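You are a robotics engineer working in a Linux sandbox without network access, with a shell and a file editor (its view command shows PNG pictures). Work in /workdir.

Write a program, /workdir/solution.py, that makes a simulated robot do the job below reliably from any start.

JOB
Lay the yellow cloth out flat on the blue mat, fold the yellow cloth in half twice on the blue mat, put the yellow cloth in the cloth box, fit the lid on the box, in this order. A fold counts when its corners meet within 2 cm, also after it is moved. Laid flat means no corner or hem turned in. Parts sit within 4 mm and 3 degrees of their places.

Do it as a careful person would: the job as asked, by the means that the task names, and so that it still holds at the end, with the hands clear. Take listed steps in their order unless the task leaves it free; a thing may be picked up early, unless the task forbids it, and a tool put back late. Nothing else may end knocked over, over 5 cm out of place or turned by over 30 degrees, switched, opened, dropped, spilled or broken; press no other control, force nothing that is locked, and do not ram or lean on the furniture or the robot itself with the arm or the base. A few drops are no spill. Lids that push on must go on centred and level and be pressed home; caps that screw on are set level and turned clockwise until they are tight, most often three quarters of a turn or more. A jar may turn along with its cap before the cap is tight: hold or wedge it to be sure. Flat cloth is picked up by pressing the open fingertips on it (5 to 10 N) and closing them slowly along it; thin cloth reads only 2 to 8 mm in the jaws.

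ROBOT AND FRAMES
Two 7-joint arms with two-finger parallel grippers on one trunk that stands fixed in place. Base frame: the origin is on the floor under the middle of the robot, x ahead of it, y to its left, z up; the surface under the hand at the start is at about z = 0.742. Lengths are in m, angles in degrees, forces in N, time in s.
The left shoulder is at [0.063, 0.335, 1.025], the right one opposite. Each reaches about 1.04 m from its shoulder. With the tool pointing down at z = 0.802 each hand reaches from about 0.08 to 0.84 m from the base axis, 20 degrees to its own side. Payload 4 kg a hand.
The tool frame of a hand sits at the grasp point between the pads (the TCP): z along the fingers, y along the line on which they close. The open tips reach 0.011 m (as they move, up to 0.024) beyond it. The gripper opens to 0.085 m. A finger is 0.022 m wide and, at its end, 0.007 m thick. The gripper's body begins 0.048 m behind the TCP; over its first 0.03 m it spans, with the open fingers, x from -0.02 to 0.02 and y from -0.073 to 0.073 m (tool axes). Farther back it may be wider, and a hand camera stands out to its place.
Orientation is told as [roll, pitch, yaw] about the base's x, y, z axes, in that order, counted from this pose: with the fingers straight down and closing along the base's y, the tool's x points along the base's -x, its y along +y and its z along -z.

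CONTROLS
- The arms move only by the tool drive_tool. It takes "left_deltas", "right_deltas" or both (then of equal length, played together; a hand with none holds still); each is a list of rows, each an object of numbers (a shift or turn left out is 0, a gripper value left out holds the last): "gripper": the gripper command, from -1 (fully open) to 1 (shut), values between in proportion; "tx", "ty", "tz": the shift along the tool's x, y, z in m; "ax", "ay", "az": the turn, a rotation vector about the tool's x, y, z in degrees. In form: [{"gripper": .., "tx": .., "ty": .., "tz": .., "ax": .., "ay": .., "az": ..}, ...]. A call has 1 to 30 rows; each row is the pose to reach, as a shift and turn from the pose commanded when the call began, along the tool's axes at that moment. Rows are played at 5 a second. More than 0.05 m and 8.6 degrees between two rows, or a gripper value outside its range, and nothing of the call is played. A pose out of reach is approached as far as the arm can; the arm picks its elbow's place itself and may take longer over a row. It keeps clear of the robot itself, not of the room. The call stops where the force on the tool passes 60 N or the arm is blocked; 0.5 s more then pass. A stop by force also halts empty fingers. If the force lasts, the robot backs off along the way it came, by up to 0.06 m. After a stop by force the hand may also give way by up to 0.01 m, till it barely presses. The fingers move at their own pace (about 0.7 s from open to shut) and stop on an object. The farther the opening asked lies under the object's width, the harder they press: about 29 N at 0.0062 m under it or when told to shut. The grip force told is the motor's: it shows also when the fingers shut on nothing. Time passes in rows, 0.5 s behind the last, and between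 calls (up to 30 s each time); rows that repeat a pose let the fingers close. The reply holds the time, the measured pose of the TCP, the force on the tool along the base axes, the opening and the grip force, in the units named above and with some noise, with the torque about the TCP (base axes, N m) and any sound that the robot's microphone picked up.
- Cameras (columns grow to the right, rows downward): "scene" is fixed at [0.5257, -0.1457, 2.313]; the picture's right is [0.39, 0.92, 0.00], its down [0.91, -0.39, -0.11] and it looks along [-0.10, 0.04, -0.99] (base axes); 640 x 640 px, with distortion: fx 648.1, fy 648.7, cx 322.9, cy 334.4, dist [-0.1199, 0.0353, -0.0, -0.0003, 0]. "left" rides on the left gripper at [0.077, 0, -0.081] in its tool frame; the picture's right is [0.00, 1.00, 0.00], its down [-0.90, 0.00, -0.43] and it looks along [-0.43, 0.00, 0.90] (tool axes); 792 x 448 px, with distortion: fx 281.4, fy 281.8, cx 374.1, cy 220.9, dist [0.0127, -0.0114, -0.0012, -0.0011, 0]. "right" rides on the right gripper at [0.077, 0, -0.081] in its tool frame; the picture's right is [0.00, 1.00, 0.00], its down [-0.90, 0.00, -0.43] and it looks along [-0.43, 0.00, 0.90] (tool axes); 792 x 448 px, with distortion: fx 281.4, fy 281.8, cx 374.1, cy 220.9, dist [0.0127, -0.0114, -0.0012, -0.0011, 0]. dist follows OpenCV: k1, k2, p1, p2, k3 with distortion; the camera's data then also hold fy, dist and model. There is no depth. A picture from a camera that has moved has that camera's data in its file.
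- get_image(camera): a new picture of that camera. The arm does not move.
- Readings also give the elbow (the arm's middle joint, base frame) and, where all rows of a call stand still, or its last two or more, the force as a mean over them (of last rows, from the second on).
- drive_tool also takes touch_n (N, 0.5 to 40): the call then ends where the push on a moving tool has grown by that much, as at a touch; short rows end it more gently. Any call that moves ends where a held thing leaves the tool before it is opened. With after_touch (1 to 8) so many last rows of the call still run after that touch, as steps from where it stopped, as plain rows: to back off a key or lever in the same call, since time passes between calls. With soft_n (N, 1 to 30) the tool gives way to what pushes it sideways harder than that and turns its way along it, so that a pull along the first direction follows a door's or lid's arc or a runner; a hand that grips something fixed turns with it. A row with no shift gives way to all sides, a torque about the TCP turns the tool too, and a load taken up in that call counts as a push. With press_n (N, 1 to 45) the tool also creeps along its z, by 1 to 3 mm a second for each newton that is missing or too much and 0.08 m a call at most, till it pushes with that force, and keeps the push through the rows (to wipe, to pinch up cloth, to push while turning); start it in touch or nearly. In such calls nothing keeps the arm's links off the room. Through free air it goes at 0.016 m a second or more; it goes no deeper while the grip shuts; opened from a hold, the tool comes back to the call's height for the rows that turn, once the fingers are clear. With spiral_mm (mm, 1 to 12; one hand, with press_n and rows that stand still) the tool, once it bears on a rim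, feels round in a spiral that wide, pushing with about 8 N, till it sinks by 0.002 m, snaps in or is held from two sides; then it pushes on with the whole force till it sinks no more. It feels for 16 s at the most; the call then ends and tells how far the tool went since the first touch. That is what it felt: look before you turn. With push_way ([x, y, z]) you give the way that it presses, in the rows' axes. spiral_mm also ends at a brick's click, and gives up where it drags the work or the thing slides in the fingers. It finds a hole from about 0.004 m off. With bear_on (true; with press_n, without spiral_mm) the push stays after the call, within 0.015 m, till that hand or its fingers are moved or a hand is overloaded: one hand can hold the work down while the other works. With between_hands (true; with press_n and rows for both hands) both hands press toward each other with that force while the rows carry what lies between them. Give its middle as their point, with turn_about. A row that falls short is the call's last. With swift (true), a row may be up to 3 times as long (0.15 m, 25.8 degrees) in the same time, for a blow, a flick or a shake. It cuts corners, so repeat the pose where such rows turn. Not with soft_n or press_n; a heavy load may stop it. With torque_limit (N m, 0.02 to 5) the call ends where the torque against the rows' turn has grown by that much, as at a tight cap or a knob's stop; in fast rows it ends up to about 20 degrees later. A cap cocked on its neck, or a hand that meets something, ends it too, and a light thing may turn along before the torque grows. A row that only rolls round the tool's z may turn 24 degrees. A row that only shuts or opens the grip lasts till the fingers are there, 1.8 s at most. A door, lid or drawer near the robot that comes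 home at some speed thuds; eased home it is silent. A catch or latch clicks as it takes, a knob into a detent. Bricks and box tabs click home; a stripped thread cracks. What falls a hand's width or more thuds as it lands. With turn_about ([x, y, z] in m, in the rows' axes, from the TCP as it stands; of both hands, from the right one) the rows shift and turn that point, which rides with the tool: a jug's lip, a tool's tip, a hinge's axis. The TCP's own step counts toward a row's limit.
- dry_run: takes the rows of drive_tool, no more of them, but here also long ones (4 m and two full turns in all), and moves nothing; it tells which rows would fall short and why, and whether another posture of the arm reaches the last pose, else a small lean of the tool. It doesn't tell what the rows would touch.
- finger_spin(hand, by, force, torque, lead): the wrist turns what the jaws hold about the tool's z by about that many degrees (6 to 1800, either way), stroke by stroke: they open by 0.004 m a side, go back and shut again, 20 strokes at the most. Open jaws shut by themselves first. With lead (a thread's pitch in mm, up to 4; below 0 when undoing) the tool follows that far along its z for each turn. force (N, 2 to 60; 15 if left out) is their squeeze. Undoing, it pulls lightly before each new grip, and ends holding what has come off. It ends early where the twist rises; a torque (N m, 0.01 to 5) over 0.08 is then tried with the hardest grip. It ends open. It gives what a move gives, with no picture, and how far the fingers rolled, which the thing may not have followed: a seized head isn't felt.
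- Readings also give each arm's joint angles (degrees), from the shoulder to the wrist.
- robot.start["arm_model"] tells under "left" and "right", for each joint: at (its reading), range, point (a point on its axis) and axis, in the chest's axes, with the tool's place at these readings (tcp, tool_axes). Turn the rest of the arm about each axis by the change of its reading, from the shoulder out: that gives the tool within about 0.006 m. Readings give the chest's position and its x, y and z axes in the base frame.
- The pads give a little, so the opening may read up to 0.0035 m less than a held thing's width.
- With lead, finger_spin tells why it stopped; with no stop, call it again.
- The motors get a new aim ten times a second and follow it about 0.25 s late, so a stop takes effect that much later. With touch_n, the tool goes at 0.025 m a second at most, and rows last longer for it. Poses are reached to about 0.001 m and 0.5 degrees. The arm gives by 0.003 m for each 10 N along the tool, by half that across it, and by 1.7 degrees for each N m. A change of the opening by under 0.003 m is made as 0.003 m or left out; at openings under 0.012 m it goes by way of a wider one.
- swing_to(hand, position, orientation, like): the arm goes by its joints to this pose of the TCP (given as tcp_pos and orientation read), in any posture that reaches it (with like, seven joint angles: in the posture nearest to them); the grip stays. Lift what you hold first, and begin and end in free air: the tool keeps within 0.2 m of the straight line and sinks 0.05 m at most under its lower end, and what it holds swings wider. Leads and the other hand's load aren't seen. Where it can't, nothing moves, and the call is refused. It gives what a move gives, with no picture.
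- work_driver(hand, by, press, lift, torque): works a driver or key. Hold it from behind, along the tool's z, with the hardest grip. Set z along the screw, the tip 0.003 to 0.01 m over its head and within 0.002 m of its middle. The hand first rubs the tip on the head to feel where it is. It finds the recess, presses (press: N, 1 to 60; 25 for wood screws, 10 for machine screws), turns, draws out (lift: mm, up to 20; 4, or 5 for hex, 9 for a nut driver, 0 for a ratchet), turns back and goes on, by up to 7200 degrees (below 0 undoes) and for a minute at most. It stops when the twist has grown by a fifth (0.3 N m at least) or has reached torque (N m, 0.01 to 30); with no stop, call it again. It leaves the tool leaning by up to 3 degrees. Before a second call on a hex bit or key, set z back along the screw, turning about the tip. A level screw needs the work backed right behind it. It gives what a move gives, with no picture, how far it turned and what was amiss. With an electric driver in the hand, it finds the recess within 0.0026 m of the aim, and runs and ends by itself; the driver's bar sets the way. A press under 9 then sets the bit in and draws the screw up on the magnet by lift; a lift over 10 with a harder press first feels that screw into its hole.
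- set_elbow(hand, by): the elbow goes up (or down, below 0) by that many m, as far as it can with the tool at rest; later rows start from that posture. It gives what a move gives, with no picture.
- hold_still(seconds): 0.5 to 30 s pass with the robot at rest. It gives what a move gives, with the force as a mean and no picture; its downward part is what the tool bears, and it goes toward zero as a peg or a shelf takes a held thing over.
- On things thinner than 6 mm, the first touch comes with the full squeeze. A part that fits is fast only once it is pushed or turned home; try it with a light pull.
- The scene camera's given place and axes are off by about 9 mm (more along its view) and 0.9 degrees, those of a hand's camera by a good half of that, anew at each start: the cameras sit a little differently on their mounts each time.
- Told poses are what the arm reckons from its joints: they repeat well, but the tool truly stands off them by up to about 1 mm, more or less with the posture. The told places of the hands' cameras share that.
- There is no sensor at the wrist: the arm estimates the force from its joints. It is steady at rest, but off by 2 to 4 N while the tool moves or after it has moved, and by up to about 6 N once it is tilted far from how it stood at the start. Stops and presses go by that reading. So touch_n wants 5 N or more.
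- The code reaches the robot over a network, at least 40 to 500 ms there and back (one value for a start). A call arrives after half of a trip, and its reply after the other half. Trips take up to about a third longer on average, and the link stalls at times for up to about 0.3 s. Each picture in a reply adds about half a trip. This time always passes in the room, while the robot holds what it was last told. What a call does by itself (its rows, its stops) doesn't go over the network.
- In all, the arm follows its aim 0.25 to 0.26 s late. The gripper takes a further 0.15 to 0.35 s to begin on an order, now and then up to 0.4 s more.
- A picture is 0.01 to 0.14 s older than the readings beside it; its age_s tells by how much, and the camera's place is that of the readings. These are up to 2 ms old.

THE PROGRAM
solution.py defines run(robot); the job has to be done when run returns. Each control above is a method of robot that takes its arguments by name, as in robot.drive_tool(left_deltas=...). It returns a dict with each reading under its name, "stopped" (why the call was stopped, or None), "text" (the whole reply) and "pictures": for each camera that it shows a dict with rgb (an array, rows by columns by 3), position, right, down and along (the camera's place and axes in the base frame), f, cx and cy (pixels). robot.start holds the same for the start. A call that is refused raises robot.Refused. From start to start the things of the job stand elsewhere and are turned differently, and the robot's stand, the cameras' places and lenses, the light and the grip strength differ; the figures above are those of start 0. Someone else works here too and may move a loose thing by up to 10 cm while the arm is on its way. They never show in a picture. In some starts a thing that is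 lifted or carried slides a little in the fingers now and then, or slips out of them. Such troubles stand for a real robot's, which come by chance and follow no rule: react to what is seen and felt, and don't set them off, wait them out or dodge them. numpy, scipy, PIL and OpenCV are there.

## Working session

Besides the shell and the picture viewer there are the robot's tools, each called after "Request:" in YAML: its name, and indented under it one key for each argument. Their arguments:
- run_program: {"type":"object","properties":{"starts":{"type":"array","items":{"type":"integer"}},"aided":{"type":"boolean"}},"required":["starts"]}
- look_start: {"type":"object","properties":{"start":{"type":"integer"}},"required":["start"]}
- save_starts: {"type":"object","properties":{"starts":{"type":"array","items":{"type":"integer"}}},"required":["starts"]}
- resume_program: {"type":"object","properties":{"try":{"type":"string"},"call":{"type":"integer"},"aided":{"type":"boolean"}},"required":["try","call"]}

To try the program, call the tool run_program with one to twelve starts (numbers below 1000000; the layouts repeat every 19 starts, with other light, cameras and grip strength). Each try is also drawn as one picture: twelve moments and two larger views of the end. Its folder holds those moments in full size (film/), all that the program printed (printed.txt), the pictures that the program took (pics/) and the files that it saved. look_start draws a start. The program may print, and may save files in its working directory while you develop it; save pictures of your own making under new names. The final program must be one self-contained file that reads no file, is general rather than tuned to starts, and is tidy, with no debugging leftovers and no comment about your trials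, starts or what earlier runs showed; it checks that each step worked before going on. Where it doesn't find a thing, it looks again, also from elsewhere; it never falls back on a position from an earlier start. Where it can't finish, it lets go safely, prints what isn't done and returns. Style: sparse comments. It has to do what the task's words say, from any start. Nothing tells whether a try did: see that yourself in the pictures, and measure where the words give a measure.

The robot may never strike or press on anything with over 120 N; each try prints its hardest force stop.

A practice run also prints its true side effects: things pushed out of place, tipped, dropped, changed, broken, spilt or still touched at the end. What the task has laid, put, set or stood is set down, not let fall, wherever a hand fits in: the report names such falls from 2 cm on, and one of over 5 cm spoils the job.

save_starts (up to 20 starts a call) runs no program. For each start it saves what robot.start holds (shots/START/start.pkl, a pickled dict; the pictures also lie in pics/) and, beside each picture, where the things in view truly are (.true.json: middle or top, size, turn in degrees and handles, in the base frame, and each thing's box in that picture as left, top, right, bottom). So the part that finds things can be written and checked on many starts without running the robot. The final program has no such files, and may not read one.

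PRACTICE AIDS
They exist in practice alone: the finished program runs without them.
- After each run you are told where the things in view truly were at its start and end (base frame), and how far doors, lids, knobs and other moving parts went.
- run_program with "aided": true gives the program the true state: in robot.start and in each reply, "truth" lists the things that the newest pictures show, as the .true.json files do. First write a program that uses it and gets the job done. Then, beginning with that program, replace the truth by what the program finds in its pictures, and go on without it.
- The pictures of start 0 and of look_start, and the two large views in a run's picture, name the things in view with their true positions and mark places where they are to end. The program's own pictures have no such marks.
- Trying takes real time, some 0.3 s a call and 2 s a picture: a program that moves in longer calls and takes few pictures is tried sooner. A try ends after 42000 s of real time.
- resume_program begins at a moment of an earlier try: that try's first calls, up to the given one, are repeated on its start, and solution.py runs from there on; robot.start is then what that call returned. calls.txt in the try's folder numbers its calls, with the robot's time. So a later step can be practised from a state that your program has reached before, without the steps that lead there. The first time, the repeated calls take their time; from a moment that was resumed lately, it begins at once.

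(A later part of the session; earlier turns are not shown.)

```bash
cd /workdir && cat src/d_cloth.py src/e_spread.py
```

```text
    # ------------------------------------------------------------ handling cloth

    @property
    def middle(self):
        """The y at which the cloth is laid: halfway between box and lid."""
        return (self.box.corners()[:, 1].max() + LID_PARK[1] - LID / 2) / 2

    @property
    def near(self):
        """The least x to which the cloth is laid."""
        return max(0.012 - MAT[0] / 2, self.frame.from_base([0.24, 0, 0])[0])

    def survey(self):
        for x, apart in ((-0.09, 0.15), (-0.05, 0.34)):
            self.travel({h: self.viewpoint(h, (x, self.middle + apart * SIDE[h]), 0.33) for h in HANDS})
            with suppress(Trouble):
                shape = Shape([self.look(h) for h in HANDS]); dbg_shape(self, shape, "survey"); return shape  #DBG
                return Shape([self.look(h) for h in HANDS])
        raise Trouble("the cloth is not in sight")

    def survey_with(self, hand):
        views = []
        for y in (0.06, 0.24):
            self.travel({hand: self.viewpoint(hand, (-0.11, self.middle + SIDE[hand] * y), 0.33)})
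            views.append(self.look(hand))
        shape = Shape(views)
        dbg_shape(self, shape, "survey1")  #DBG
        return shape

    def holding(self, hand, xy, z, inward):
        """The waypoint at which the held corner points this way, as far as the wrist's range allows."""
        side, toward, hold = SIDE[hand], self.bearing_from_shoulder(hand, xy), self.holds[hand]
        about = np.clip(side * (self.arms.at[hand][3] - toward), 120, 165)
        turn = about + wrap(side * (bearing(inward) - hold.offset - toward) - about, 360)
        yaw = toward + side * np.clip(turn, -3, 285)
        return spot(xy, z, yaw, None, hold.lean * heading(yaw))

    def plan_hold(self, hand, corner, offsets):
        """The handiest pinch that closes along one of the corner's hems; None if there is none.

        The offsets are given for the left hand, the preferred ones first."""
        side, xy = SIDE[hand], corner.xy + 0.03 * corner.inward
        if self.box.distance(xy) < 0.035:
            return None
        toward = self.bearing_from_shoulder(hand, xy)
        options = []
        for rank, offset in enumerate(offsets):
            for skew in range(-30, 31, 10):
                turn = (side * (bearing(corner.inward) + skew - side * offset - toward) + 3) % 360 - 3
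                options += [Hold(toward + side * turn, lean, side * offset - skew, 2 * abs(skew) + abs(lean) + 30 * rank)
                            for lean in range(-24, 25, 4) if turn < 280]
        for hold in sorted(options, key=lambda option: option.cost):
            axes = self.arms.leaning(hold.lean * heading(hold.yaw)) @ turn_z(hold.yaw) @ DOWN
            camera = at_height(xy, 0) + np.array([[0.1, 0.025, -0.11], [0.1, -0.025, -0.11]]) @ axes.T
            if camera[:, 0].max() < SIGN_X and self.arms.reaches(hand, self.frame.to_base(at_height(xy, 0.02)), self.frame.axes @ axes):
                return hold
        return None

    @staticmethod
    def over(corner, hold):
        return spot(corner.xy + 0.03 * corner.inward, 0.09, hold.yaw, OPEN, hold.lean * heading(hold.yaw))

    def touch(self, hands):
        self.move(0.02, **{h: spot(z=min(0.014, self.arms.at[h][2])) for h in hands})
        for hand in hands:
            if not self.arms.move({hand: spot(z=-0.018)}, 0.004, touch_n=6):
                raise Trouble("the fingers did not meet the mat")

    def slide_fingers(self, hands, width, press):
        """Open or shut the fingers slowly while their tips press on the cloth; the inner ones stay in place."""
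        paths = {}
        for h in hands:
            at = self.arms.at[h]
            first = at[6]
            widths = np.arange(first, 0.0149, -0.005) if width < first else [first, *np.arange(0.015, width + 0.001, 0.005)]
            paths[h] = [spot(at[:2] + self.holds[h].body(at[3]) * (first - w) / 2 * (not self.holds[h].centred), grip=w,
                             z=at[2] - press + finger_shortfall(first) - finger_shortfall(w) + 0.0003 * (k % 2))
                        for k, w in enumerate(widths)] + [spot(grip=width)]
        self.move(**paths)

    def pinch_here(self, holds, press):
        """Press the open fingertips on the cloth, shut them and lift a little. Returns the hands that got nothing."""
        self.touch(holds)
        self.holds.update(holds)
        with suppress(Slipped):
            self.slide_fingers(holds, 0, press)
        with suppress(Slipped):
            self.move(0.01, **{h: [spot(z=0.015, grip=0), spot()] for h in holds})
        empty = [h for h in holds if self.arms.width(h) < 0.0007]
        if empty: dbg("MISS", empty)  #DBG
        for h in empty:
            del self.holds[h]
        return empty

    def corner_under(self, hand, corner):
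        """The corner as it is seen from close by."""
        near = Shape([self.look(hand)])
        seen = (corner.score > 0.75 and near.square_corner(corner)
                or min(near.corners(0.04) + [near.hem_near(corner.xy)], key=lambda c: norm(c.xy - corner.xy) - 0.02 * (c.score > 0)))
        dbg_map("close", self, near.views, [seen.xy, corner.xy], [near.outline]); dbg("close", hand, corner.xy, seen.xy, round(seen.score, 2))  #DBG
        if norm(seen.xy - corner.xy) > 0.025 or seen.inward @ corner.inward < 0.5:
            raise Trouble("the cloth is no longer where it was seen")
        return Corner(seen.xy, corner.inward, corner.score)

    def close_on(self, places, holds, inside, width, press):
        """Pinch at these points of the hem, with the outer fingers set down this far inside it."""
        paths = {}
        for h, xy in places.items():
            hold = holds[h]
            hold.depth, body = inside + width, hold.body(hold.yaw)
            paths[h] = [spot(xy + (inside + width / 2) * body, 0.06, hold.yaw, width, hold.lean * heading(hold.yaw) - 1.5 * (inside < 0) * body),
                        spot(z=0.014)]
        self.move(0.03, **paths)
        return self.pinch_here({h: holds[h] for h in places}, press)

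    def pinch(self, corners, holds):
        """Pinch up the top layer at these corners."""
        for attempt in range(3):
            self.travel({h: self.over(c, holds[h]) for h, c in corners.items()})
            corners = {h: self.corner_under(h, c) for h, c in corners.items()}
            empty = self.close_on({h: self.beside(c, holds[h], FROM_HEM + 0.006 * attempt) for h, c in corners.items()},
                                  holds, 0.007, 0.04 + 0.004 * attempt, 0.0025 + 0.0007 * attempt)
            if not empty:
                return
            corners = {h: Corner(corners[h].xy, corners[h].inward, 0.5) for h in empty}
        raise Trouble("the cloth could not be pinched")

    @staticmethod
    def beside(corner, hold, distance):
        """The point of the hem across which the fingers close, this far from the corner."""
        hem = across(hold.body(hold.yaw))
        return corner.xy + distance * hem * np.sign(hem @ corner.inward)

    def check_holds(self):
        for hand in self.holds:
            if self.arms.width(hand) < 0.0004:
                raise Trouble(f"the {hand} hand has lost the cloth")

    def release(self):
        """Set the pinched cloth down and draw the pleat out with the opening fingers."""
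        hands = list(self.holds)
        self.touch(hands)
        self.slide_fingers(hands, round(max(hold.depth for hold in self.holds.values()) / 0.005 + 2) * 0.005, 0.0018)
        self.holds = {}
        self.move(0.02, **{h: spot(z=0.06) for h in hands})

    def pair(self, x, z, gap, body):
        """Waypoints of both hands holding an edge along y, with the cloth toward +x (body 1) or -x (body -1)."""
        return {h: self.holding(h, np.array([x, self.middle + SIDE[h] * gap / 2]), z, (body, -SIDE[h])) for h in HANDS}

    def move_pair(self, waypoints, step=0.03, **options):
        touched = self.arms.move({h: [w[h] for w in waypoints] for h in HANDS}, step, **options)
        self.check_holds()
        return touched

    def gap(self):
        return norm(self.arms.tip("left") - self.arms.tip("right"))

    # ------------------------------------------------------------ laying the cloth flat

    def trail(self, hand):
        """Hang the cloth from one hand and draw it out along the mat."""
        side = SIDE[hand]

        def at(way, z):
            return self.holding(hand, np.array([-0.04, self.middle + side * way]), z, (0, -side))

        path = ((-0.08, max(0.3, self.arms.at[hand][2])), (-0.19, 0.44), (-0.17, 0.425), (-0.1, 0.38), (0.045, 0.265),
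                (0.145, 0.16), (0.2, 0.07), (0.22, 0.025), (0.22, 0.012))
        self.move(0.03, **{hand: [self.rise(hand)] + [at(*point) for point in path]})
        self.check_holds()

    def lay(self, body):
        """Lift the cloth with both hands, draw it taut and lay it down."""
        gap = np.clip(self.gap() - 0.02, 0.2, 0.29)
        self.move_pair([{h: self.rise(h, 0.1) for h in HANDS}, self.pair(-0.05 + 0.1 * body, 0.39, gap, body)])
        self.move_pair([self.pair(-0.05 + 0.1 * body, 0.39, 0.42, body)], 0.004, touch_n=5)
        gap = self.gap() - 0.005
        dbg("gap", gap, "body", body)  #DBG
        crosswise = all(abs(hold.body(self.arms.at[h][3])[0]) > 0.7 for h, hold in self.holds.items())
        scale = 1.0 if crosswise else 1.07
        end = self.near + 0.316 if body < 0 else -0.18
        path = ((0.35, 0.36), (0.35, 0.36), (0.35, 0.33), (0.18, 0.2), (0.07, 0.08), (0.02, 0.035), (0, 0.02))
        self.move_pair([self.pair(np.clip(end + body * way * scale, self.near - 0.035, 0.16), z * scale, gap, body) for way, z in path], 0.025)

    def let_go(self):
        """Bring down whatever cloth the hands still hold, and open them."""
        arms = self.arms
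        for gently in (True, True, False):
            try:
                self.holds = {h: hold for h, hold in self.holds.items() if 0.0003 < arms.width(h) < 0.02}
                for h in set(HANDS) - set(self.holds):
                    self.open_hand(h, 0.045)
                    self.move(**{h: self.rise(h, 0.07)})
                if gently and len(self.holds) == 1 and max(arms.at[h][2] for h in self.holds) > 0.1:
                    hand, = self.holds
                    self.park(OTHER[hand])
                    self.trail(hand)
                if self.holds:
                    arms.move({h: spot(z=min(0.06, arms.at[h][2])) for h in self.holds}, 0.025)
                    arms.move({h: spot(z=min(0.012, arms.at[h][2])) for h in self.holds}, 0.005, touch_n=6)
                break
            except Trouble as trouble:
                dbg("TROUBLE in let_go", trouble)  #DBG
                continue
        self.holds = {}
        self.move(**{h: [spot(grip=max(0.045, arms.at[h][6])), self.rise(h, 0.07)] for h in HANDS})

    def open_out(self, shape):
        """Hold one corner, draw the cloth out, and drape it from that corner and from the tip that sticks out beside it."""
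        options = [(c, self.plan_hold("left", c, (-135, 135, -45))) for c in shape.corners()]
        options = [option for option in options if option[1]]
        if not options:
            return self.fetch(shape)
        corner, hold = max(options, key=lambda option: option[0].score + 2 * norm(option[0].xy - shape.centre))
        self.park("right")
        self.pinch({"left": corner}, {"left": hold})
        self.trail("left")
        shape = self.survey_with("right")
        tip = self.arms.tip("left")[:2]
        axis = unit(shape.outline[np.argmax(norm(shape.outline - tip))] - tip)
        tips = [c for c in shape.corners() if 0.15 < norm(c.xy - tip) < 0.35 and (c.xy - tip) @ axis > 0.03]
        for corner in sorted(tips, key=lambda c: -abs((c.xy - tip) @ across(axis)) - 0.15 * c.score):
            body = 1 if (corner.xy - tip) @ across(axis) < 0 else -1
            hold = self.plan_hold("right", corner, ACROSS_EDGE[body] + (-90 + 45 * body,))
            if hold:
                dbg("pick", corner.xy, corner.score, "body", body, hold.offset)  #DBG
                self.move(left=spot(tilt=(0, 25)))
                self.pinch({"right": corner}, {"right": hold})
                self.lay(body)
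                break
        self.release()

    def fetch(self, shape):
        """Pinch the cloth where it is easiest to reach, also in the box, and bring it to the middle of the mat."""
        room = np.minimum(cv2.distanceTransform(shape.mask.astype(np.uint8), cv2.DIST_L2, 3) * shape.grid.cell, 0.035)
        ease = np.minimum(room, abs(self.box.distance(shape.grid.xy)) - 0.015) - 0.02 * norm(shape.grid.xy - [-0.08, self.middle])
        xy = shape.grid.xy[np.unravel_index(np.argmax(ease), ease.shape)]
        hand = "left" if xy[1] > self.middle else "right"
        hold = Hold(self.easy_yaw(hand, xy, 60), 0, 90 * SIDE[hand], centred=True)
        self.park(OTHER[hand])
        self.travel({hand: spot(xy, 0.1, hold.yaw, 0.05, (0, 0))}, 0.1)
        self.arms.move({hand: spot(z=-0.018)}, 0.004, touch_n=6)
        self.holds[hand] = hold
        self.slide_fingers([hand], 0, 0.003)
        self.move(0.03, **{hand: spot(z=0.36)})
        self.trail(hand)
        self.release()

    def edge_to_lift(self, shape, tried):
        """The best two neighbouring corners across the robot's front, their holds, and the side on which the cloth lies."""
        corners = [c for c in shape.corners() if c.score > (0.4 if shape.cover > 0.75 else 0.68)]
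        options = []
        for left, right in permutations(corners, 2):
            along = unit(left.xy - right.xy)
            body = 1 if (shape.centre - left.xy) @ across(along) < 0 else -1
            inner, pair = -body * across(along), {"left": left, "right": right}
            if (0.27 < norm(left.xy - right.xy) < 0.365 and along[1] > 0.6 and body not in tried
                    and left.inward @ unit(inner - along) > 0.88 and right.inward @ unit(inner + along) > 0.88):
                holds = {h: self.plan_hold(h, pair[h], ACROSS_EDGE[body]) for h in HANDS}
                if all(holds.values()):
                    options.append((pair, holds, body))
        return max(options, key=lambda option: min(c.score for c in option[0].values()), default=None)

    @staticmethod
    def slack_diagonal(shape):
        """Where four square corners show, the two that lie across the shorter diagonal, by hand; else None."""
        corners = sorted([c for c in shape.corners()[:4] if c.score > 0.72], key=lambda c: bearing(c.xy - shape.centre))
        if len(corners) < 4 or shape.cover < 0.8:
            return None
        ends = min((corners[::2], corners[1::2]), key=lambda ends: norm(ends[0].xy - ends[1].xy))
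        if 0.008 < CLOTH * 2 ** 0.5 - norm(ends[0].xy - ends[1].xy) < 0.09:
            return dict(zip(HANDS, sorted(ends, key=lambda c: -c.xy[1])))
        return None

    def stretch(self, corners):
        """Smooth the cloth by drawing two opposite corners apart under the fingertips."""
        span = corners["left"].xy - corners["right"].xy
        pull = unit(span) * ((CLOTH * 2 ** 0.5 - norm(span)) / 2 + 0.003)
        places = {h: c.xy + 0.024 * c.inward for h, c in corners.items()}
        self.travel({h: spot(xy, 0.06, self.easy_yaw(h, xy, 10), 0, (0, 0)) for h, xy in places.items()})
        self.touch(HANDS)
        self.move(0.008, **{h: [spot(z=self.arms.at[h][2] - 0.0012), spot(xy + SIDE[h] * pull)] for h, xy in places.items()})
        self.move(0.02, **{h: spot(z=0.06) for h in HANDS})

    def spread(self, shape):
        """Work on the cloth till it lies flat."""
        tried, stretches, best = [], 0, 0.0
        for _ in range(14):
            best, tried = (shape.cover, []) if shape.cover > best + 0.03 else (best, tried)
            diagonal, edge = self.slack_diagonal(shape), self.edge_to_lift(shape, tried)
            try:
                if self.box.distance(shape.centre) < 0.03:
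                    self.fetch(shape)
                elif diagonal and stretches < 2:
                    dbg("STEP stretch")  #DBG
                    stretches += 1
                    self.stretch(diagonal)
                elif edge:
                    dbg("STEP edge", edge[2])  #DBG
                    stretches, tried = 0, tried + [edge[2]]
                    self.pinch(*edge[:2])
                    self.lay(edge[2])
                    self.release()
                else:
                    dbg("STEP open")  #DBG
                    tried, stretches, best = [], 0, 0.0
                    self.open_out(shape)
            except Trouble as trouble:
                dbg("TROUBLE", trouble)  #DBG
                self.let_go()
            shape = self.survey()
            if shape.folded(0):
                return shape
        raise Trouble("the cloth does not lie flat")
```

```bash
cd /workdir && cat src/f_fold.py src/g_lid.py src/z_run.py src/dbg.py
```

```text
    # ------------------------------------------------------------ folding

    def edge_under(self, hand, xy, out, length=CLOTH):
        """The middle of a straight edge, as it is seen from close by."""
        shape, axes = Shape([self.look(hand)]), np.array([out, across(out)])
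        local = (shape.outline - xy) @ axes.T
        beside = local[abs(local[:, 0] + 0.035) < 0.025, 1]
        parts = local[(abs(local) < [0.025, 0.04]).all(1), 0], beside[abs(beside - length / 2) < 0.025], beside[abs(beside + length / 2) < 0.025]
        dbg_map("edge", self, shape.views, [xy], [shape.outline]); dbg("edge", hand, [round(float(np.median(p)), 4) if len(p) else None for p in parts])  #DBG
        if min(map(len, parts)) < 6:
            raise Trouble("the cloth is no longer where it was seen")
        hem, one_end, other_end = map(np.median, parts)
        return xy + np.array([hem + shape.grid.cell / 2, (one_end + other_end) / 2]) @ axes

    def pinch_ridge(self):
        """Pinch up a ridge that runs from one hand to the other."""
        empty, width = HANDS, self.arms.at["left"][6]
        for press in (0.0022, 0.0026, 0.003):
            empty = self.pinch_here({h: Hold(0, 0, 90, centred=True) for h in empty}, press)
            if not empty:
                snap(self, "pinch")  #DBG
                return
            self.move(**{h: [spot(z=0.035), spot(grip=width)] for h in empty})
        raise Trouble("the cloth could not be pinched")

    def fold(self, centre, way):
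        """Lift the ridge till both halves hang from it, and lay them down together along way."""
        start = dict(self.arms.at)
        span = start["left"][:2] - start["right"][:2]
        turn = wrap(bearing(across(way)) - bearing(span), 360)

        def at(ahead, z, grip=None):
            return {h: spot(centre + ahead * way + SIDE[h] * (norm(span) / 2 + 0.001) * across(way), z, s[3] + turn, grip,
                            turn_z(turn)[:2, :2] @ s[4:6]) for h, s in start.items()}

        self.move_pair([{h: spot(z=0.185) for h in HANDS}, at(-0.16, 0.185)], 0.02)
        snap(self, "hang")  #DBG
        self.move_pair([at(*point) for point in ((-0.16, 0.17), (-0.12, 0.148), (-0.03, 0.08), (0.02, 0.03), (0.065, 0.011))], 0.015)
        self.holds = {}
        ends = [at(0.077, 0.012, 0.03), at(0.092, 0.012, 0.06), at(0.115, 0.012), at(0.115, 0.07)]
        self.move(0.01, **{h: [end[h] for end in ends] for h in HANDS})

    def fold_once(self, slab):
        """Halve the cloth and leave it askew, so that the arms pass each other at the second fold."""
        outs = {h: heading(slab.yaw + 90 * SIDE[h]) for h in HANDS}
        edges = {h: slab.centre + out * slab.size[1] / 2 for h, out in outs.items()}
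        self.travel({h: spot(edges[h] - FROM_HEM * outs[h], 0.09, slab.yaw + 90 * SIDE[h], PINCH, (0, 0)) for h in HANDS})
        self.move(**{h: spot(self.edge_under(h, edges[h], outs[h]) - FROM_HEM * outs[h] - 0.003 * heading(slab.yaw), 0.04) for h in HANDS})
        self.pinch_ridge()
        centre = np.array([self.near + 0.19, self.middle + 0.01])
        askew = np.clip(self.bearing_from_shoulder("left", centre + [0.02, 0.14]) + 40, 10, 35)
        _A[0] = askew  #DBG
        self.fold(centre, heading(askew))

    def bare_lower_layer(self, hem, out):
        """Push the upper layer back from the open edge. Returns the middle of the lower layer's hem."""
        for _ in range(3):
            self.move(right=spot(hem - 0.013 * out, 0.03))
            self.touch(["right"])
            self.move(0.004, right=[spot(z=self.arms.at["right"][2] - 0.0012), spot(), spot(hem - 0.026 * out), spot(), spot(z=0.01)])
            self.move(right=spot(z=0.08))
            before, hem = hem, self.edge_under("right", hem, out)
            if (before - hem) @ out < 0.004:
                return hem
        raise Trouble("the two layers do not lie edge on edge")

    def fold_again(self, slab):
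        """Fold across the first crease. At the open edge the fingers bear on the lower layer, which brings the upper one along."""
        out = heading(slab.yaw)
        crease, hem = (slab.centre + side * out * slab.size[0] / 2 for side in (1, -1))
        self.travel({"left": spot(crease - FROM_HEM * out, 0.08, slab.yaw + 180, 0.055, 4 * out),
                     "right": spot(hem + 0.013 * out, 0.08, slab.yaw, 0.055, (0, 0))})
        crease = self.edge_under("left", crease, out)
        hem = self.bare_lower_layer(self.edge_under("right", hem, -out), -out)
        aside = 0.002 * across(out)
        self.move(0.025, left=spot(crease - FROM_HEM * out + aside, 0.025), right=spot(hem + 0.0127 * out + aside, 0.016, tilt=-14 * out))
        snap(self, "bare")  #DBG
        self.pinch_ridge()
        ends = np.array([[hem + inside * out + way * across(out) for inside in np.linspace(0.015, 0.045, 9)] for way in (0.166, -0.166)])
        if is_yellow(self.look("right").sample(at_height(ends, 0.002))[0]).mean(1).max() > 0.5:
            self.release()
            raise Trouble("the lower layer has not come along")
        self.fold(slab.centre - 0.05 * across(out), -across(out))

    def stow(self, slab):
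        """Gather all layers at the second crease and lay the cloth in the box."""
        body = heading(slab.yaw + 90)
        edge, hold = slab.centre - body * slab.size[1] / 2, Hold(slab.yaw - 180, 0, -90)
        self.park("left")
        self.measure_box()
        self.travel({"right": spot(edge + 0.03 * body, 0.09, hold.yaw, 0.065, (0, 0))})
        seen = Shape([self.look("right")]).hem_near(edge)
        if norm(seen.xy - edge) > 0.008:
            raise Trouble("the cloth is no longer where it was seen")
        self.close_on({"right": seen.xy}, {"right": hold}, -0.005, 0.065, 0.004)
        snap(self, "gather")  #DBG
        if self.arms.width("right") < 0.003:
            self.release()
            raise Trouble("the fingers did not gather all layers")
        box, body = self.box, heading(self.box.yaw + 90)
        self.move(0.02, right=[spot(z=0.18), spot(box.centre + 0.105 * body, yaw=box.yaw - 180, tilt=-1.5 * body)])
        self.check_holds()
        self.move(0.015, right=[spot(box.centre + way * body, z) for way, z in ((0.105, 0.13), (0.075, 0.11), (0.01, 0.055), (-0.03, 0.02))])
        self.check_holds()
        self.release()
        self.move(0.02, right=[spot(box.centre - 0.053 * body, grip=0), spot(z=0.035)])
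        self.move(0.008, right=[spot(box.centre - 0.06 * body, 0.012), spot(z=0.03)])
        _A[0] = 0  #DBG

    def cloth_in_box(self):
        """Whether the cloth lies in the box, still folded."""
        self.measure_box()
        try:
            shape = Shape([self.look("right")], 0.007)
        except Trouble:
            return False
        dbg_shape(self, shape, "boxed"); snap(self, "boxed")  #DBG
        slab = shape.rectangle()
        return self.box.distance(shape.outline).max() < 0 and abs(slab.size - CLOTH / 2).max() < 0.018 and shape.misfit(slab) < 0.025

    # ------------------------------------------------------------ box and lid

    def look_down(self, hand, xy):
        self.travel({hand: self.viewpoint(hand, xy, 0.27)}, 0.11)
        return self.look(hand)

    def measure_box(self):
        for aside in ((0, 0), (0.05, 0.05), (-0.03, -0.06)):
            view = self.look_down("right", self.box.centre + aside)
            box = locate_box([view], self.lid)
            if box and fit_slabs([(box, [view], whiteness, 0.15)])[0] > 0.6:
                self.box = box
                dbg("measure box", box.centre, box.yaw, box.size); dbg_truth(self.frame, "cloth box")  #DBG
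                return
        raise Trouble("the box is not in sight")

    def find_knob(self, hand):
        """Look for the lid's knob from above; it may be on the mat or on the box."""
        for xy in (self.lid.centre, np.array([-0.05, 0.3 * SIDE[hand]]), np.array([-0.05, self.middle])):
            knob = locate_knob(self.look_down(hand, xy))
            if knob is not None:
                self.lid.centre = knob
                dbg("find knob", knob); dbg_truth(self.frame, "box lid"); dbg_state(self)  #DBG
                return
        raise Trouble("the lid is not in sight")

    def knob_under(self, hand, top):
        """Where the knob is, seen from just above it."""
        grid = Grid(self.lid.centre - 0.07, self.lid.centre + 0.07, 0.001)
        view = self.look(hand)
        green = np.nan_to_num(grid.share([view], is_green, top)).astype(np.float32)
        fits = cv2.filter2D(green, -1, disc(16), borderType=cv2.BORDER_CONSTANT)
        if fits.max() < 0.8:
            raise Trouble("the lid is no longer where it was seen")
        places = grid.xy[fits > fits.max() - 0.03]
        return places[np.argmax(norm(places - view.pose()[0][:2]))]

    def take_lid(self, hand):
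        """Grip the knob and lift the lid a little."""
        arms, xy = self.arms, self.lid.centre
        toward = self.bearing_from_shoulder(hand, xy)
        yaws = [toward + SIDE[hand] * turn for turn in (75, 180)]
        stances = [(yaw, tilt) for yaw, tilt in ((yaw, arms.level_tilt(hand, xy, yaw)) for yaw in yaws) if tilt is not None]
        if not stances:
            raise Trouble("the lid is out of reach")
        yaw, tilt = min(stances, key=lambda stance: round(norm(stance[1]) / 8))
        top = KNOB_HEIGHT
        if self.box.distance(xy) < 0.7 * LID:
            self.travel({hand: spot(xy, 0.1, yaw, 0, tilt)}, 0.11)
            arms.move({hand: spot(z=top - 0.005)}, 0.005, touch_n=5)
            top = max(top, arms.tip(hand)[2])
        self.travel({hand: spot(xy, top + 0.05, yaw, OPEN, tilt)}, 0.11)
        for height in (0.02, 0.005):
            self.move(**{hand: spot(xy, top + height)})
            before, xy = xy, self.knob_under(hand, top)
            dbg("knob", xy, top)  #DBG
        if norm(xy - before) > 0.006:
            raise Trouble("the lid is no longer where it was seen")
        if arms.move({hand: [spot(xy), spot(z=top - KNOB_HEIGHT + KNOB_GRIP)]}, 0.005, touch_n=8):
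            raise Trouble("the fingers met the knob")
        self.move(**{hand: spot(grip=0)})
        self.move(0.01, **{hand: spot(z=arms.at[hand][2] + 0.012)})
        self.check_knob(hand)

    def check_knob(self, hand):
        self.lid.centre = self.arms.at[hand][:2].copy()
        if not 0.027 < self.arms.width(hand) < 0.036:
            raise Trouble("the knob is not in the fingers")

    def lid_waypoint(self, hand, xy, yaw):
        """Where the hand has to go so that the lid, as it now sits in the fingers, has this place and yaw."""
        view, at = self.look(hand), self.arms.at[hand]
        z = at[2] - KNOB_GRIP + LID_HEIGHT
        grid = Grid(at[:2] - 0.25, at[:2] + 0.25, 0.004)
        lid = Slab(*best_rectangle(grid, grid.share([view], is_pale, z), (LID, LID), range(-45, 45, 2), norm(grid.xy - at[:2]) < 0.005)[:2], LID, z, z)
        quality = fit_slabs([(lid, [view], whiteness, 0.15)])[0]
        dbg("held", lid.centre, lid.yaw, lid.size[0], quality); dbg_truth(self.frame, "box lid")  #DBG
        turn = wrap(yaw - lid.yaw, 90)
        return spot(xy, yaw=at[3] + turn, tilt=turn_z(turn)[:2, :2] @ at[4:6])

    def open_hand(self, hand, width=OPEN):
        """Open the hand; if it holds the lid, lower that first till it rests."""
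        arms = self.arms
        if arms.at[hand][6] == 0 and arms.width(hand) > 0.02:
            arms.move({hand: spot(z=KNOB_GRIP - 0.004)}, 0.004, touch_n=6)
        self.move(**{hand: spot(grip=max(width, arms.at[hand][6]))})

    def carry_lid(self, xy):
        """Bring the lid to xy on the mat, square to the box."""
        for _ in range(5):
            hand = "left" if max(xy[1], self.lid.centre[1]) > self.middle + 0.1 else "right"
            try:
                self.park(OTHER[hand])
                self.take_lid(hand)
                self.move(0.025, **{hand: self.lid_waypoint(hand, xy, self.box.yaw)})
                self.check_knob(hand)
            except Trouble as trouble:
                dbg("TROUBLE", trouble)  #DBG
                pass
            self.open_hand(hand)
            self.find_knob(hand)
            if norm(self.lid.centre - xy) < 0.025:
                return
        raise Trouble("the lid could not be moved")

    def seat_lid(self):
        """Set the held lid into the box's mouth and press it home."""
        arms, box = self.arms, self.box
        home = KNOB_GRIP + BOX_HEIGHT - LID_PLUG
        self.move(0.02, right=self.lid_waypoint("right", box.centre + unit(self.lid.centre - box.centre) * 0.33, box.yaw))
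        self.move(0.02, right=[spot(z=home + 0.02), spot(box.centre)])
        for twist in (0, 0, 1, -1):
            self.check_knob("right")
            self.move(0.005, right=self.lid_waypoint("right", box.centre, box.yaw + twist))
            arms.move({"right": spot(z=home - 0.008)}, 0.003, touch_n=6)
            if arms.tip("right")[2] > home + 0.0028:
                arms.feel_round("right")
            dbg("seat", arms.tip("right"), home)  #DBG
            if arms.tip("right")[2] < home + 0.0028:
                arms.move({"right": spot(z=home - 0.012)}, 0.002, touch_n=15)
                return
            self.move(0.005, right=spot(z=home + 0.018))
        self.move(0.005, right=self.lid_waypoint("right", box.centre, box.yaw))

    def lid_sits(self):
        """Press on two opposite corners of the lid and feel whether both are down on the rim."""
        heights = []
        for corner in self.box.corners()[::2]:
            xy = self.box.centre + 0.75 * (corner - self.box.centre)
            self.travel({"right": spot(xy, 0.1, self.easy_yaw("right", xy), 0, (0, 0))}, 0.1)
            self.move(right=spot(z=0.068))
            self.arms.move({"right": spot(z=0.035)}, 0.002, touch_n=6)
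            heights.append(self.arms.tip("right")[2] - (BOX_HEIGHT + LID_HEIGHT - LID_PLUG))
        dbg("heights", np.array(heights))  #DBG
        return max(map(abs, heights)) < 0.003

    def fit_lid(self):
        for _ in range(3):
            self.carry_lid(np.array([-0.07, self.middle]))
            try:
                self.park("left")
                self.measure_box()
                self.take_lid("right")
                self.seat_lid()
            except Trouble as trouble:
                dbg("TROUBLE", trouble)  #DBG
                pass
            self.open_hand("right")
            self.find_knob("right")
            if norm(self.lid.centre - self.box.centre) < 0.025 and self.lid_sits():
                return
        raise Trouble("the lid does not sit on the box")

    # ------------------------------------------------------------ all steps in order

    def pack_cloth(self):
        """Go on from whatever state the cloth is seen in, till it lies folded in the box."""
        folds = 0
        for _ in range(16):
            shape = self.survey()
            folds = next((n for n in (folds, folds - 1) if n > 0 and shape.folded(n)), 0)
            if not shape.folded(folds):
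                self.done = 0
                shape = self.spread(shape)
            self.done = folds + 1
            dbg("STEP", STEPS[self.done])  #DBG
            try:
                (self.fold_once, self.fold_again, self.stow)[folds](shape.folded(folds))
            except Trouble as trouble:
                dbg("TROUBLE", trouble)  #DBG
                self.let_go()
            if folds == 2 and self.cloth_in_box():
                self.done = 4
                return
            folds = min(folds + 1, 2)
        raise Trouble("the cloth does not stay folded")

    def work(self):
        self.get_ready()
        self.carry_lid(LID_PARK)
        self.pack_cloth()
        self.fit_lid()
        self.done = 5

    def withdraw(self):
        for step in (self.let_go, lambda: self.park("left"), lambda: self.park("right")):
            with suppress(Trouble, self.robot.Refused):
                step()


def run(robot):
    robot = DbgRobot(robot)  #DBG
    job = Job(robot)
    try:
        job.work()
    except (Trouble, robot.Refused) as trouble:
        print(f"Not done: {', '.join(STEPS[job.done:])} ({trouble}).")
    except Exception:  #DBG
        dbg(_tb.format_exc()); print(_tb.format_exc()[-60:]); return  #DBG
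    job.withdraw()
    job.look("right"); dbg("END", job.done); dbg_truth(job.frame, "box lid"); dbg_truth(job.frame, "cloth box")  #DBG

import time as _time, json as _json, traceback as _tb
_log = open("log.txt", "w")
_T = {}
_N = [0]
_LIMIT = [420]
def dbg(*a):
    print(*[np.round(x, 4).tolist() if isinstance(x, (np.ndarray, float)) else x for x in a], file=_log, flush=True)
def dbg_note(reply):
    for t in reply.get("truth") or []:
        _T[t["name"] + (" top" if "top" in t and t["name"] != "blue mat" else "")] = t
def dbg_move(arms, track, options):
    r = arms.reply
    for h in track:
        dbg(f"    #{_N[0]} t={r['clock']:.1f} {h[0]}", arms.tip(h), "err %.4f" % norm(arms.measured(h)[0] - arms.aim[h][0]), "yaw %.0f" % arms.at[h][3],
            "F", np.round(arms.force(h), 1), "w", r[h + "_grip_width"], r[h + "_grasp_force"], "q", np.round(r[h + "_joint angles"]).astype(int).tolist(), (r["stopped"] or "")[:110])
    extra = [l for l in r["text"].split("\n") if "sound" in l or "reach" in l or "heard" in l]
    if extra: dbg("    !!", extra)
def dbg_truth(frame, what="yellow cloth"):
    t = _T.get(what)
    if t is None: return None
    if what == "yellow cloth":
        k = frame.from_base(np.array(t["own_corners"]))
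        dbg("  TRUE cloth", np.round(k, 3), "open", t["lies_open"], "top %.3f" % (t["top_z"] - TABLE_Z), "gaps", [int(1000 * d) for d in sorted(norm(k[i] - k[j]) for i in range(4) for j in range(i)) if d < 0.12]); return k
    c = frame.from_base(np.array(t.get("centre", t.get("top"))))
    dbg("  TRUE", what, c, "yaw %.1f" % wrap(t["yaw"] - bearing(frame.axes[:, 0]), 90), "tilt", t.get("tilt")); return c
class DbgRobot:
    def __init__(self, robot):
        self._r, self.start, self.Refused = robot, robot.start, robot.Refused
        dbg_note(robot.start)
    def __getattr__(self, name):
        def call(**kw):
            _N[0] += 1
            if _N[0] > _LIMIT[0]: raise RuntimeError("call limit")
            rep = getattr(self._r, name)(**kw); dbg_note(rep); return rep
        return call
def dbg_map(name, job, views, marks=(), lines=(), low=(-0.3, -0.3), high=(0.26, 0.36)):
    if name == "boxed": low, high = (-0.3, -0.68), (0.26, -0.02)
    g = Grid(low, high, 0.001); ims = []
    for v in views:
        rgb, clear = v.sample(at_height(g.xy, 0)); im = np.ascontiguousarray((rgb * np.where(clear, 1, 0.5)[..., None])[..., ::-1].astype(np.uint8))
        px = lambda p: tuple(int(round(x)) for x in ((np.asarray(p)[:2] - g.low) / g.cell)[::-1])
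        for l in lines: cv2.polylines(im, [np.array([px(p) for p in l])], True, (0, 0, 255), 1)
        for i, m in enumerate(marks): cv2.circle(im, px(m), 5, (0, 0, 255) if i == 0 else (255, 0, 255), 1)
        ims.append(im)
    cv2.imwrite(f"m{_N[0]:03d}_{name}.jpg", np.hstack(ims), [1, 92])
_S = {}
def dbg_state(job):
    sl = lambda x: [x.centre.tolist(), x.yaw]
    _S[_N[0]] = dict(origin=job.frame.origin.tolist(), axes=job.frame.axes.tolist(), mounts={k: v.tolist() for k, v in job.mounts.items()},
                     lid=sl(job.lid), box=sl(job.box), holds={h: {k: float(v) for k, v in vars(x).items()} for h, x in job.holds.items()})
    _json.dump(_S, open("state.json", "w"))
def dbg_resume(robot):
    """A job as it stood in an earlier try (RESUME is put in by build.py)."""
    robot = DbgRobot(robot); _N[0] = RESUME["call"]
    start = dict(robot.start)
    if "left_tcp_pos" not in start: start = dict(robot._r.hold_still(seconds=0.5)); _N[0] += 1
    start["arm_model"] = RESUME["arm_model"]; robot.start = start
    job = Job(robot)
    job.frame.origin, job.frame.axes = np.array(RESUME["origin"]), np.array(RESUME["axes"])
    for k, v in RESUME["mounts"].items(): job.mounts[k][:] = v
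    job.lid = Slab(*RESUME.get("lid", [LID_PARK, 0]), LID, LID_HEIGHT, LID_HEIGHT)
    job.box = Slab(*RESUME.get("box", [[-0.046, -0.344], 0]), BOX, 0.002, BOX_HEIGHT)
    for h, v in RESUME.get("holds", {}).items():
        job.holds[h] = Hold(0, 0, 0); vars(job.holds[h]).update(v)
    for h in HANDS:
        job.arms.at[h][3] = 130 * SIDE[h]
        if job.arms.width(h) < 0.01: job.arms.at[h][6] = 0
    job.arms.adopt()
    return job
def dbg_shape(job, shape, name, marks=None):
    cs = shape.corners(); dbg_state(job)
    r = shape.rectangle()
    dbg(f"[{_N[0]}]", name, "cover %.3f" % shape.cover, "rect %.3fx%.3f yaw %.0f misfit %.3f" % (*r.size, r.yaw, shape.misfit(r)), "corners", [(np.round(c.xy, 3).tolist(), round(bearing(c.inward)), round(c.score, 2)) for c in cs])
    dbg_truth(job.frame)
    dbg_map(name, job, shape.views, marks if marks is not None else [c.xy for c in cs], [shape.outline])
def snap(job, name, hands=("right",)):
    for h in hands:
        v = job.look(h); cv2.imwrite(f"r{_N[0]:03d}_{name}_{h[0]}.jpg", v.rgb[..., ::-1].astype(np.uint8), [1, 92])
    dbg_state(job); t = _T.get("yellow cloth")
    if t is None: return
    k = job.frame.from_base(np.array(t["own_corners"])) @ turn_z(_A[0])
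    dbg("--", _N[0], name, " ".join("(%d %d %d)" % tuple(np.round(p * 1000)) for p in k), "top %d" % (1000 * (t["top_z"] - TABLE_Z)), "gaps", [int(1000 * d) for d in sorted(norm(k[i] - k[j]) for i in range(4) for j in range(i)) if d < 0.12])
_A = [23]
```

```bash
cd /workdir && ls; ls dev; python3 dev/seq.py 034; cat build.py; cat dev/maps.py dev/pick.py dev/off.py dev/seq.py
```

```text
build.py
dev
loc
log.txt
pics
runs
shots
solution.py
src
start0
arm.py
c.sh
c_job_old.py
clear.py
e1.py
e2.py
e3.py
e4.py
e5.py
e6.py
ev.sh
folds.py
geo.py
grabs.py
kin.py
l2.sh
lg.sh
lib0.py
maps.py
mock.py
mont.py
off.py
pick.py
posture.py
raw.py
seq.py
sides.py
sm.sh
src_v1
x1.py
x10.py
x11.py
x12.py
x13.py
x2.py
x3.py
x4.py
x5.py
x6.py
x7.py
x8.py
x9.py
x9_m3.py
zoom.py
034:0 [38]24/57 open miss g358 !75:left_hand_fell_short [81]52/88 edge-1 g327 [101]94/17 edge1 g326 !118:left_hand_fell_short [124]97/9 edge-1 g317 [144]100/6 F1 [161]53/12 F2 !185:lower_layer_has_not_come [194]45/17 edge-1 g324 [214]51/49 open g307 [247]40/47 open g361 !277:left_hand_fell_short [283]59/142 open g346 [316]66/153 open g325 !346:left_hand_fell_short [354]73/85 open g375 [387]42/108 open [408]30/58 open
034:2 [38]26/45 open g348 [71]56/113 open g414 [105]43/107 open g186 [139]63/57 open g202 [172]76/71 edge1 g316 [193]97/28 edge-1 g330 [213]96/34 edge1 g323 [234]101/17 edge1 g322 [255]100/23 edge-1 g307 [275]96/11 open [296]35/45 open g343 [330]61/118 open g305 [364]66/67 open g328 [398]67/75 open
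034:3 !38:left_hand_fell_short END 0
034:4 [38]26/82 open g211 [71]81/59 edge1 g306 [92]92/19 edge-1 g331 [112]94/27 edge1 g298 [133]98/12 F1 [150]54/17 edge-1 miss g323 [177]49/27 edge1 g302 [198]56/87 open g307 [232]88/43 edge-1 g336 [252]93/17 edge-1 g338 [272]86/19 edge1 g314 [293]96/15 open g207 !318:left_hand_fell_short END 0
034:6 [38]28/45 open !62:stopped_in_row_12_(right [68]16/31 open g205 [102]37/62 open g293 [135]38/83 open g354 [168]63/118 open g271 [202]76/70 edge-1 g277 [222]92/33 edge-1 g305 [242]90/40 open g217 [276]80/33 edge-1 g313 [296]97/37 edge-1 g326 [316]91/46 edge1 g312 [337]101/25 edge1 g312 [358]101/27 edge-1 g322 [378]93/40 open g325 [412]100/35 END 0
034:8 [38]25/51 open [59]44/55 open g383 [93]57/157 edge1 g312 !110:left_hand_fell_short [116]91/25 str [125]94/33 str !127:left_hand_fell_short [135]94/33 edge-1 g329 [155]95/28 edge1 miss g318 !179:left_hand_fell_short [185]90/44 open g227 [218]96/39 edge1 g325 !233:left_hand_fell_short [239]92/9 edge-1 g326 [259]101/10 F1 [276]53/6 F2 [302]30/37 open g309 [335]47/39 open g227 [369]92/78 edge-1 g317 [389]100/38 edge-1 g327 [409]99/25 edge1 g314
034:9 [38]24/90 open g262 [71]37/128 open [92]50/74 open g354 [125]71/115 open g367 [158]72/125 open g392 [191]68/152 open g198 [224]65/62 open g375 [257]69/139 open g371 [290]71/136 open g338 [323]71/106 open g319 [356]70/129 open g334 [389]96/23 edge1 g322 [409]100/20 edge1 g325
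034:10 [38]30/56 open !61:left_hand_fell_short !62:in_let_go_stopped_in_row [68]19/49 open g362 [102]64/146 edge-1 g328 [122]100/15 str [131]102/7 F1 [148]52/9 F2 !150:right_hand_fell_short [158]53/8 F2 !160:right_hand_fell_short [168]52/8 F2 !170:right_hand_fell_short [178]53/8 F2 !180:right_hand_fell_short [188]53/8 F2 !190:right_hand_fell_short [198]53/8 F2 !200:right_hand_fell_short [208]53/8 F2 !210:right_hand_fell_short [218]53/8 F2 !220:right_hand_fell_short [228]53/9 F2 !230:right_hand_fell_short [238]53/8 F2 !240:right_hand_fell_short [248]53/8 F2 !250:right_hand_fell_short [258]53/8 F2 !260:right_hand_fell_short [268]53/8 F2 !270:right_hand_fell_short [278]53/8 F2 !280:right_hand_fell_short [288]53/8 F2 !290:right_hand_fell_short END 2
034:12 [38]28/67 open g266 [71]47/115 edge1 g321 [92]95/22 str [101]97/22 str [110]99/21 edge1 g327 [131]101/6 F1 [148]52/5 F2 !168:two_layers_do_not_lie_ed [177]50/15 edge-1 g332 [197]44/27 edge1 miss g305 [225]56/91 edge1 g322 [246]54/102 open g344 [280]61/125 edge-1 g298 [300]94/22 str [309]97/20 str [318]99/14 F1 [335]52/5 F2 [366]31/42 open g365 [400]63/65 edge-1 g322 [420]98/15 str
034:14 !38:left_hand_fell_short END 0
034:16 [38]31/84 open g385 [72]62/170 open g377 [106]63/120 open g220 [140]76/52 open [161]49/66 open g183 [195]64/71 open miss g356 [235]59/155 open g208 [269]65/95 open g320 [302]47/139 edge-1 g315 [322]97/12 str [331]99/12 F1 [348]52/13 F2 [373]26/14 open g265 [407]90/68 edge-1 g326
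034:18 [38]23/61 open g207 [71]83/47 edge1 g326 [92]98/17 edge-1 g321 [112]96/16 edge1 g330 [133]94/21 str [142]91/13 open !166:stopped_in_row_11_(right [177]35/89 open g249 [210]90/58 edge1 g326 [231]96/29 edge1 g329 [252]97/28 edge-1 g331 [272]94/47 open !296:left_hand_has_lost_cloth [307]27/54 open !331:right_hand_has_lost_clot [342]29/62 open g312 [376]57/50 open g337 [410]50/51 END 0
import sys, re, glob, json, pickle
final = '--final' in sys.argv
mains = [a for a in sys.argv[1:] if not a.startswith('--')]
parts = sorted(glob.glob('/workdir/src/[a-z]_*.py'))
parts += mains
text = ''.join(open(p).read() for p in parts)
if final:
    text = ''.join(l for l in text.splitlines(True) if '#DBG' not in l)
else:
    extra = open('/workdir/src/dbg.py').read()
    for a in sys.argv:
        if a.startswith('--resume='):
            run, call = a[9:].split(':'); call = int(call)
            st = json.load(open(f'/workdir/runs/{run}/state.json'))
            if 'origin' not in st: st = st[str(max([int(k) for k in st if int(k) <= call + 2] or [min(map(int, st))]))]
            am = pickle.load(open('/workdir/shots/%d/start.pkl' % (int(run.split('start')[1]) % 19), 'rb'))['arm_model']
            st.update(call=call, arm_model={h: {'point': [list(map(float, p)) for p in am[h]['point']]} for h in ('left', 'right')})
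            extra += 'RESUME = ' + repr(st) + '\n'
    text = text.replace('\nclass Trouble(', extra + '\nclass Trouble(', 1)
compile(text, 'solution.py', 'exec')
open('/workdir/solution.py', 'w').write(text)
print(len(text.splitlines()), 'lines')
# maps.py HEIGHT run... : one row per run with first view of each survey map (pattern via PAT)
import sys,glob,cv2,numpy as np,os,re
h=int(sys.argv[1]); pat=os.environ.get('PAT','survey'); rows=[]; W=int(os.environ.get('W',1900))
for r in sys.argv[2:]:
    row=[]
    for f in sorted(glob.glob(f'/workdir/runs/{r}/m*.jpg')):
        if not re.search(pat,os.path.basename(f)): continue
        im=cv2.imread(f)[:,:660][20:540,60:620]; t=cv2.resize(im,(int(h*560/520),h),interpolation=cv2.INTER_AREA)
        lab=r.replace('_start',':')+' '+os.path.basename(f)[1:-4]
        cv2.putText(t,lab,(2,11),0,0.38,(0,0,0),3); cv2.putText(t,lab,(2,11),0,0.38,(255,255,255),1)
        if sum(x.shape[1] for x in row)+t.shape[1]>W: rows.append(np.hstack(row)); row=[]
        row.append(t)
    if row: rows.append(np.hstack(row))
W=max(r.shape[1] for r in rows)
cv2.imwrite('/tmp/a.png',np.vstack([np.pad(r,((0,0),(0,W-r.shape[1]),(0,0))) for r in rows]))
# pick.py HEIGHT RUN start:call,call ... : survey maps of chosen calls
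import sys,glob,cv2,numpy as np,os
h=int(sys.argv[1]); W=int(os.environ.get('W',1900)); T=[]; run=None
for a in sys.argv[2:]:
    if ':' not in a: run=a; continue
    s,cs=a.split(':')
    for c in cs.split(','):
        for f in sorted(glob.glob(f'/workdir/runs/{run}_start{s}/[mr]{int(c):03d}_*.jpg')):
            im=cv2.imread(f)
            if os.path.basename(f)[0]=='m': im=im[:,:660][30:500,100:600]
            else: im=im[:,100:650]
            t=cv2.resize(im,(int(h*im.shape[1]/im.shape[0]),h),interpolation=cv2.INTER_AREA)
            lab=f'{s}:'+os.path.basename(f)[1:-4]
            cv2.putText(t,lab,(2,11),0,0.4,(0,0,0),3); cv2.putText(t,lab,(2,11),0,0.4,(255,255,255),1); T.append(t)
rows=[[]]
for t in T:
    if sum(x.shape[1] for x in rows[-1])+t.shape[1]>W: rows.append([])
    rows[-1].append(t)
rows=[np.hstack(r) for r in rows]; W=max(r.shape[1] for r in rows)
cv2.imwrite('/tmp/a.png',np.vstack([np.pad(r,((0,0),(0,W-r.shape[1]),(0,0))) for r in rows]))
# offline helpers: load the sources, a run's state and its pictures
import glob,json,re,sys,types,os
src=''.join(open(f).read() for f in sorted(glob.glob('/workdir/src/[a-z]_*.py')))
src='\n'.join(l for l in src.split('\n') if '#DBG' not in l)
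exec(compile(src,'src','exec'))
def state(run,call=10**9):
    S=json.load(open(f'/workdir/runs/{run}/state.json')); k=max([int(c) for c in S if int(c)<=call] or [min(map(int,S))]); s=S[str(k)]
    fr=Frame(); fr.origin,fr.axes=np.array(s['origin']),np.array(s['axes']); return fr,s
def view(run,name):
    fr,s=state(run); cam=name.split('_')[1]
    p=json.load(open(f'/workdir/runs/{run}/pics/{name}.json')); p['rgb']=cv2.imread(f'/workdir/runs/{run}/pics/{name}.png')[...,::-1]
    return View(p,fr,np.array(s['mounts'][cam]),cam if cam!='scene' else None)
def pic_of(run,call):
    calls=[x.split() for x in open(f'/workdir/runs/{run}/calls.txt') if x[0].isdigit()]
    pics=sorted((p for p in glob.glob(f'/workdir/runs/{run}/pics/*.png') if '/000_' not in p),key=lambda p:int(os.path.basename(p).split('_')[0]))
    ks=[int(x[0]) for x in calls if x[3].startswith('get_image')][-len(pics):]
    return os.path.basename(pics[max(i for i,k in enumerate(ks) if k<=call)])[:-4]
def view_at(run,call): return view(run,pic_of(run,call))
# seq.py RUNNO: one line per try: steps, cover/misfit after each, troubles
import sys,glob,re
for r in sys.argv[1:]:
  for f in sorted(glob.glob(f'/workdir/runs/{r}*/log.txt'),key=lambda f:int(re.search(r'start(\d+)',f)[1])):
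    if '_' in r and not f.endswith(r+'/log.txt'): continue
    o=[]; n=0
    for l in open(f):
        m=re.match(r'\s+#(\d+)',l)
        if m: n=int(m[1]); continue
        m=re.match(r'\[(\d+)\] (survey1?|boxed) cover (\S+) rect (\S+)x(\S+) yaw (\S+) misfit (\S+)',l)
        if m and m[2]!='survey1': o.append(f"[{m[1]}]{float(m[3])*100:.0f}/{float(m[7])*1000:.0f}")
        elif l.startswith('STEP'): o.append(l[5:].strip().replace(' ','').replace('thefirstfold','F1').replace('thesecondfold','F2').replace('puttingtheclothinthebox','STOW').replace('stretch','str'))
        elif l.startswith('TROUBLE'): o.append(f'!{n}:'+l[8:].strip().replace('the ','')[:24].replace(' ','_'))
        elif l.startswith('MISS'): o.append('miss')
        elif l.startswith('gap'): o.append('g%d'%(1000*float(l.split()[1])))
        elif l.startswith('END'): o.append(l.strip())
    print(f.split('/')[-2].replace('_start',':'),' '.join(o))
```

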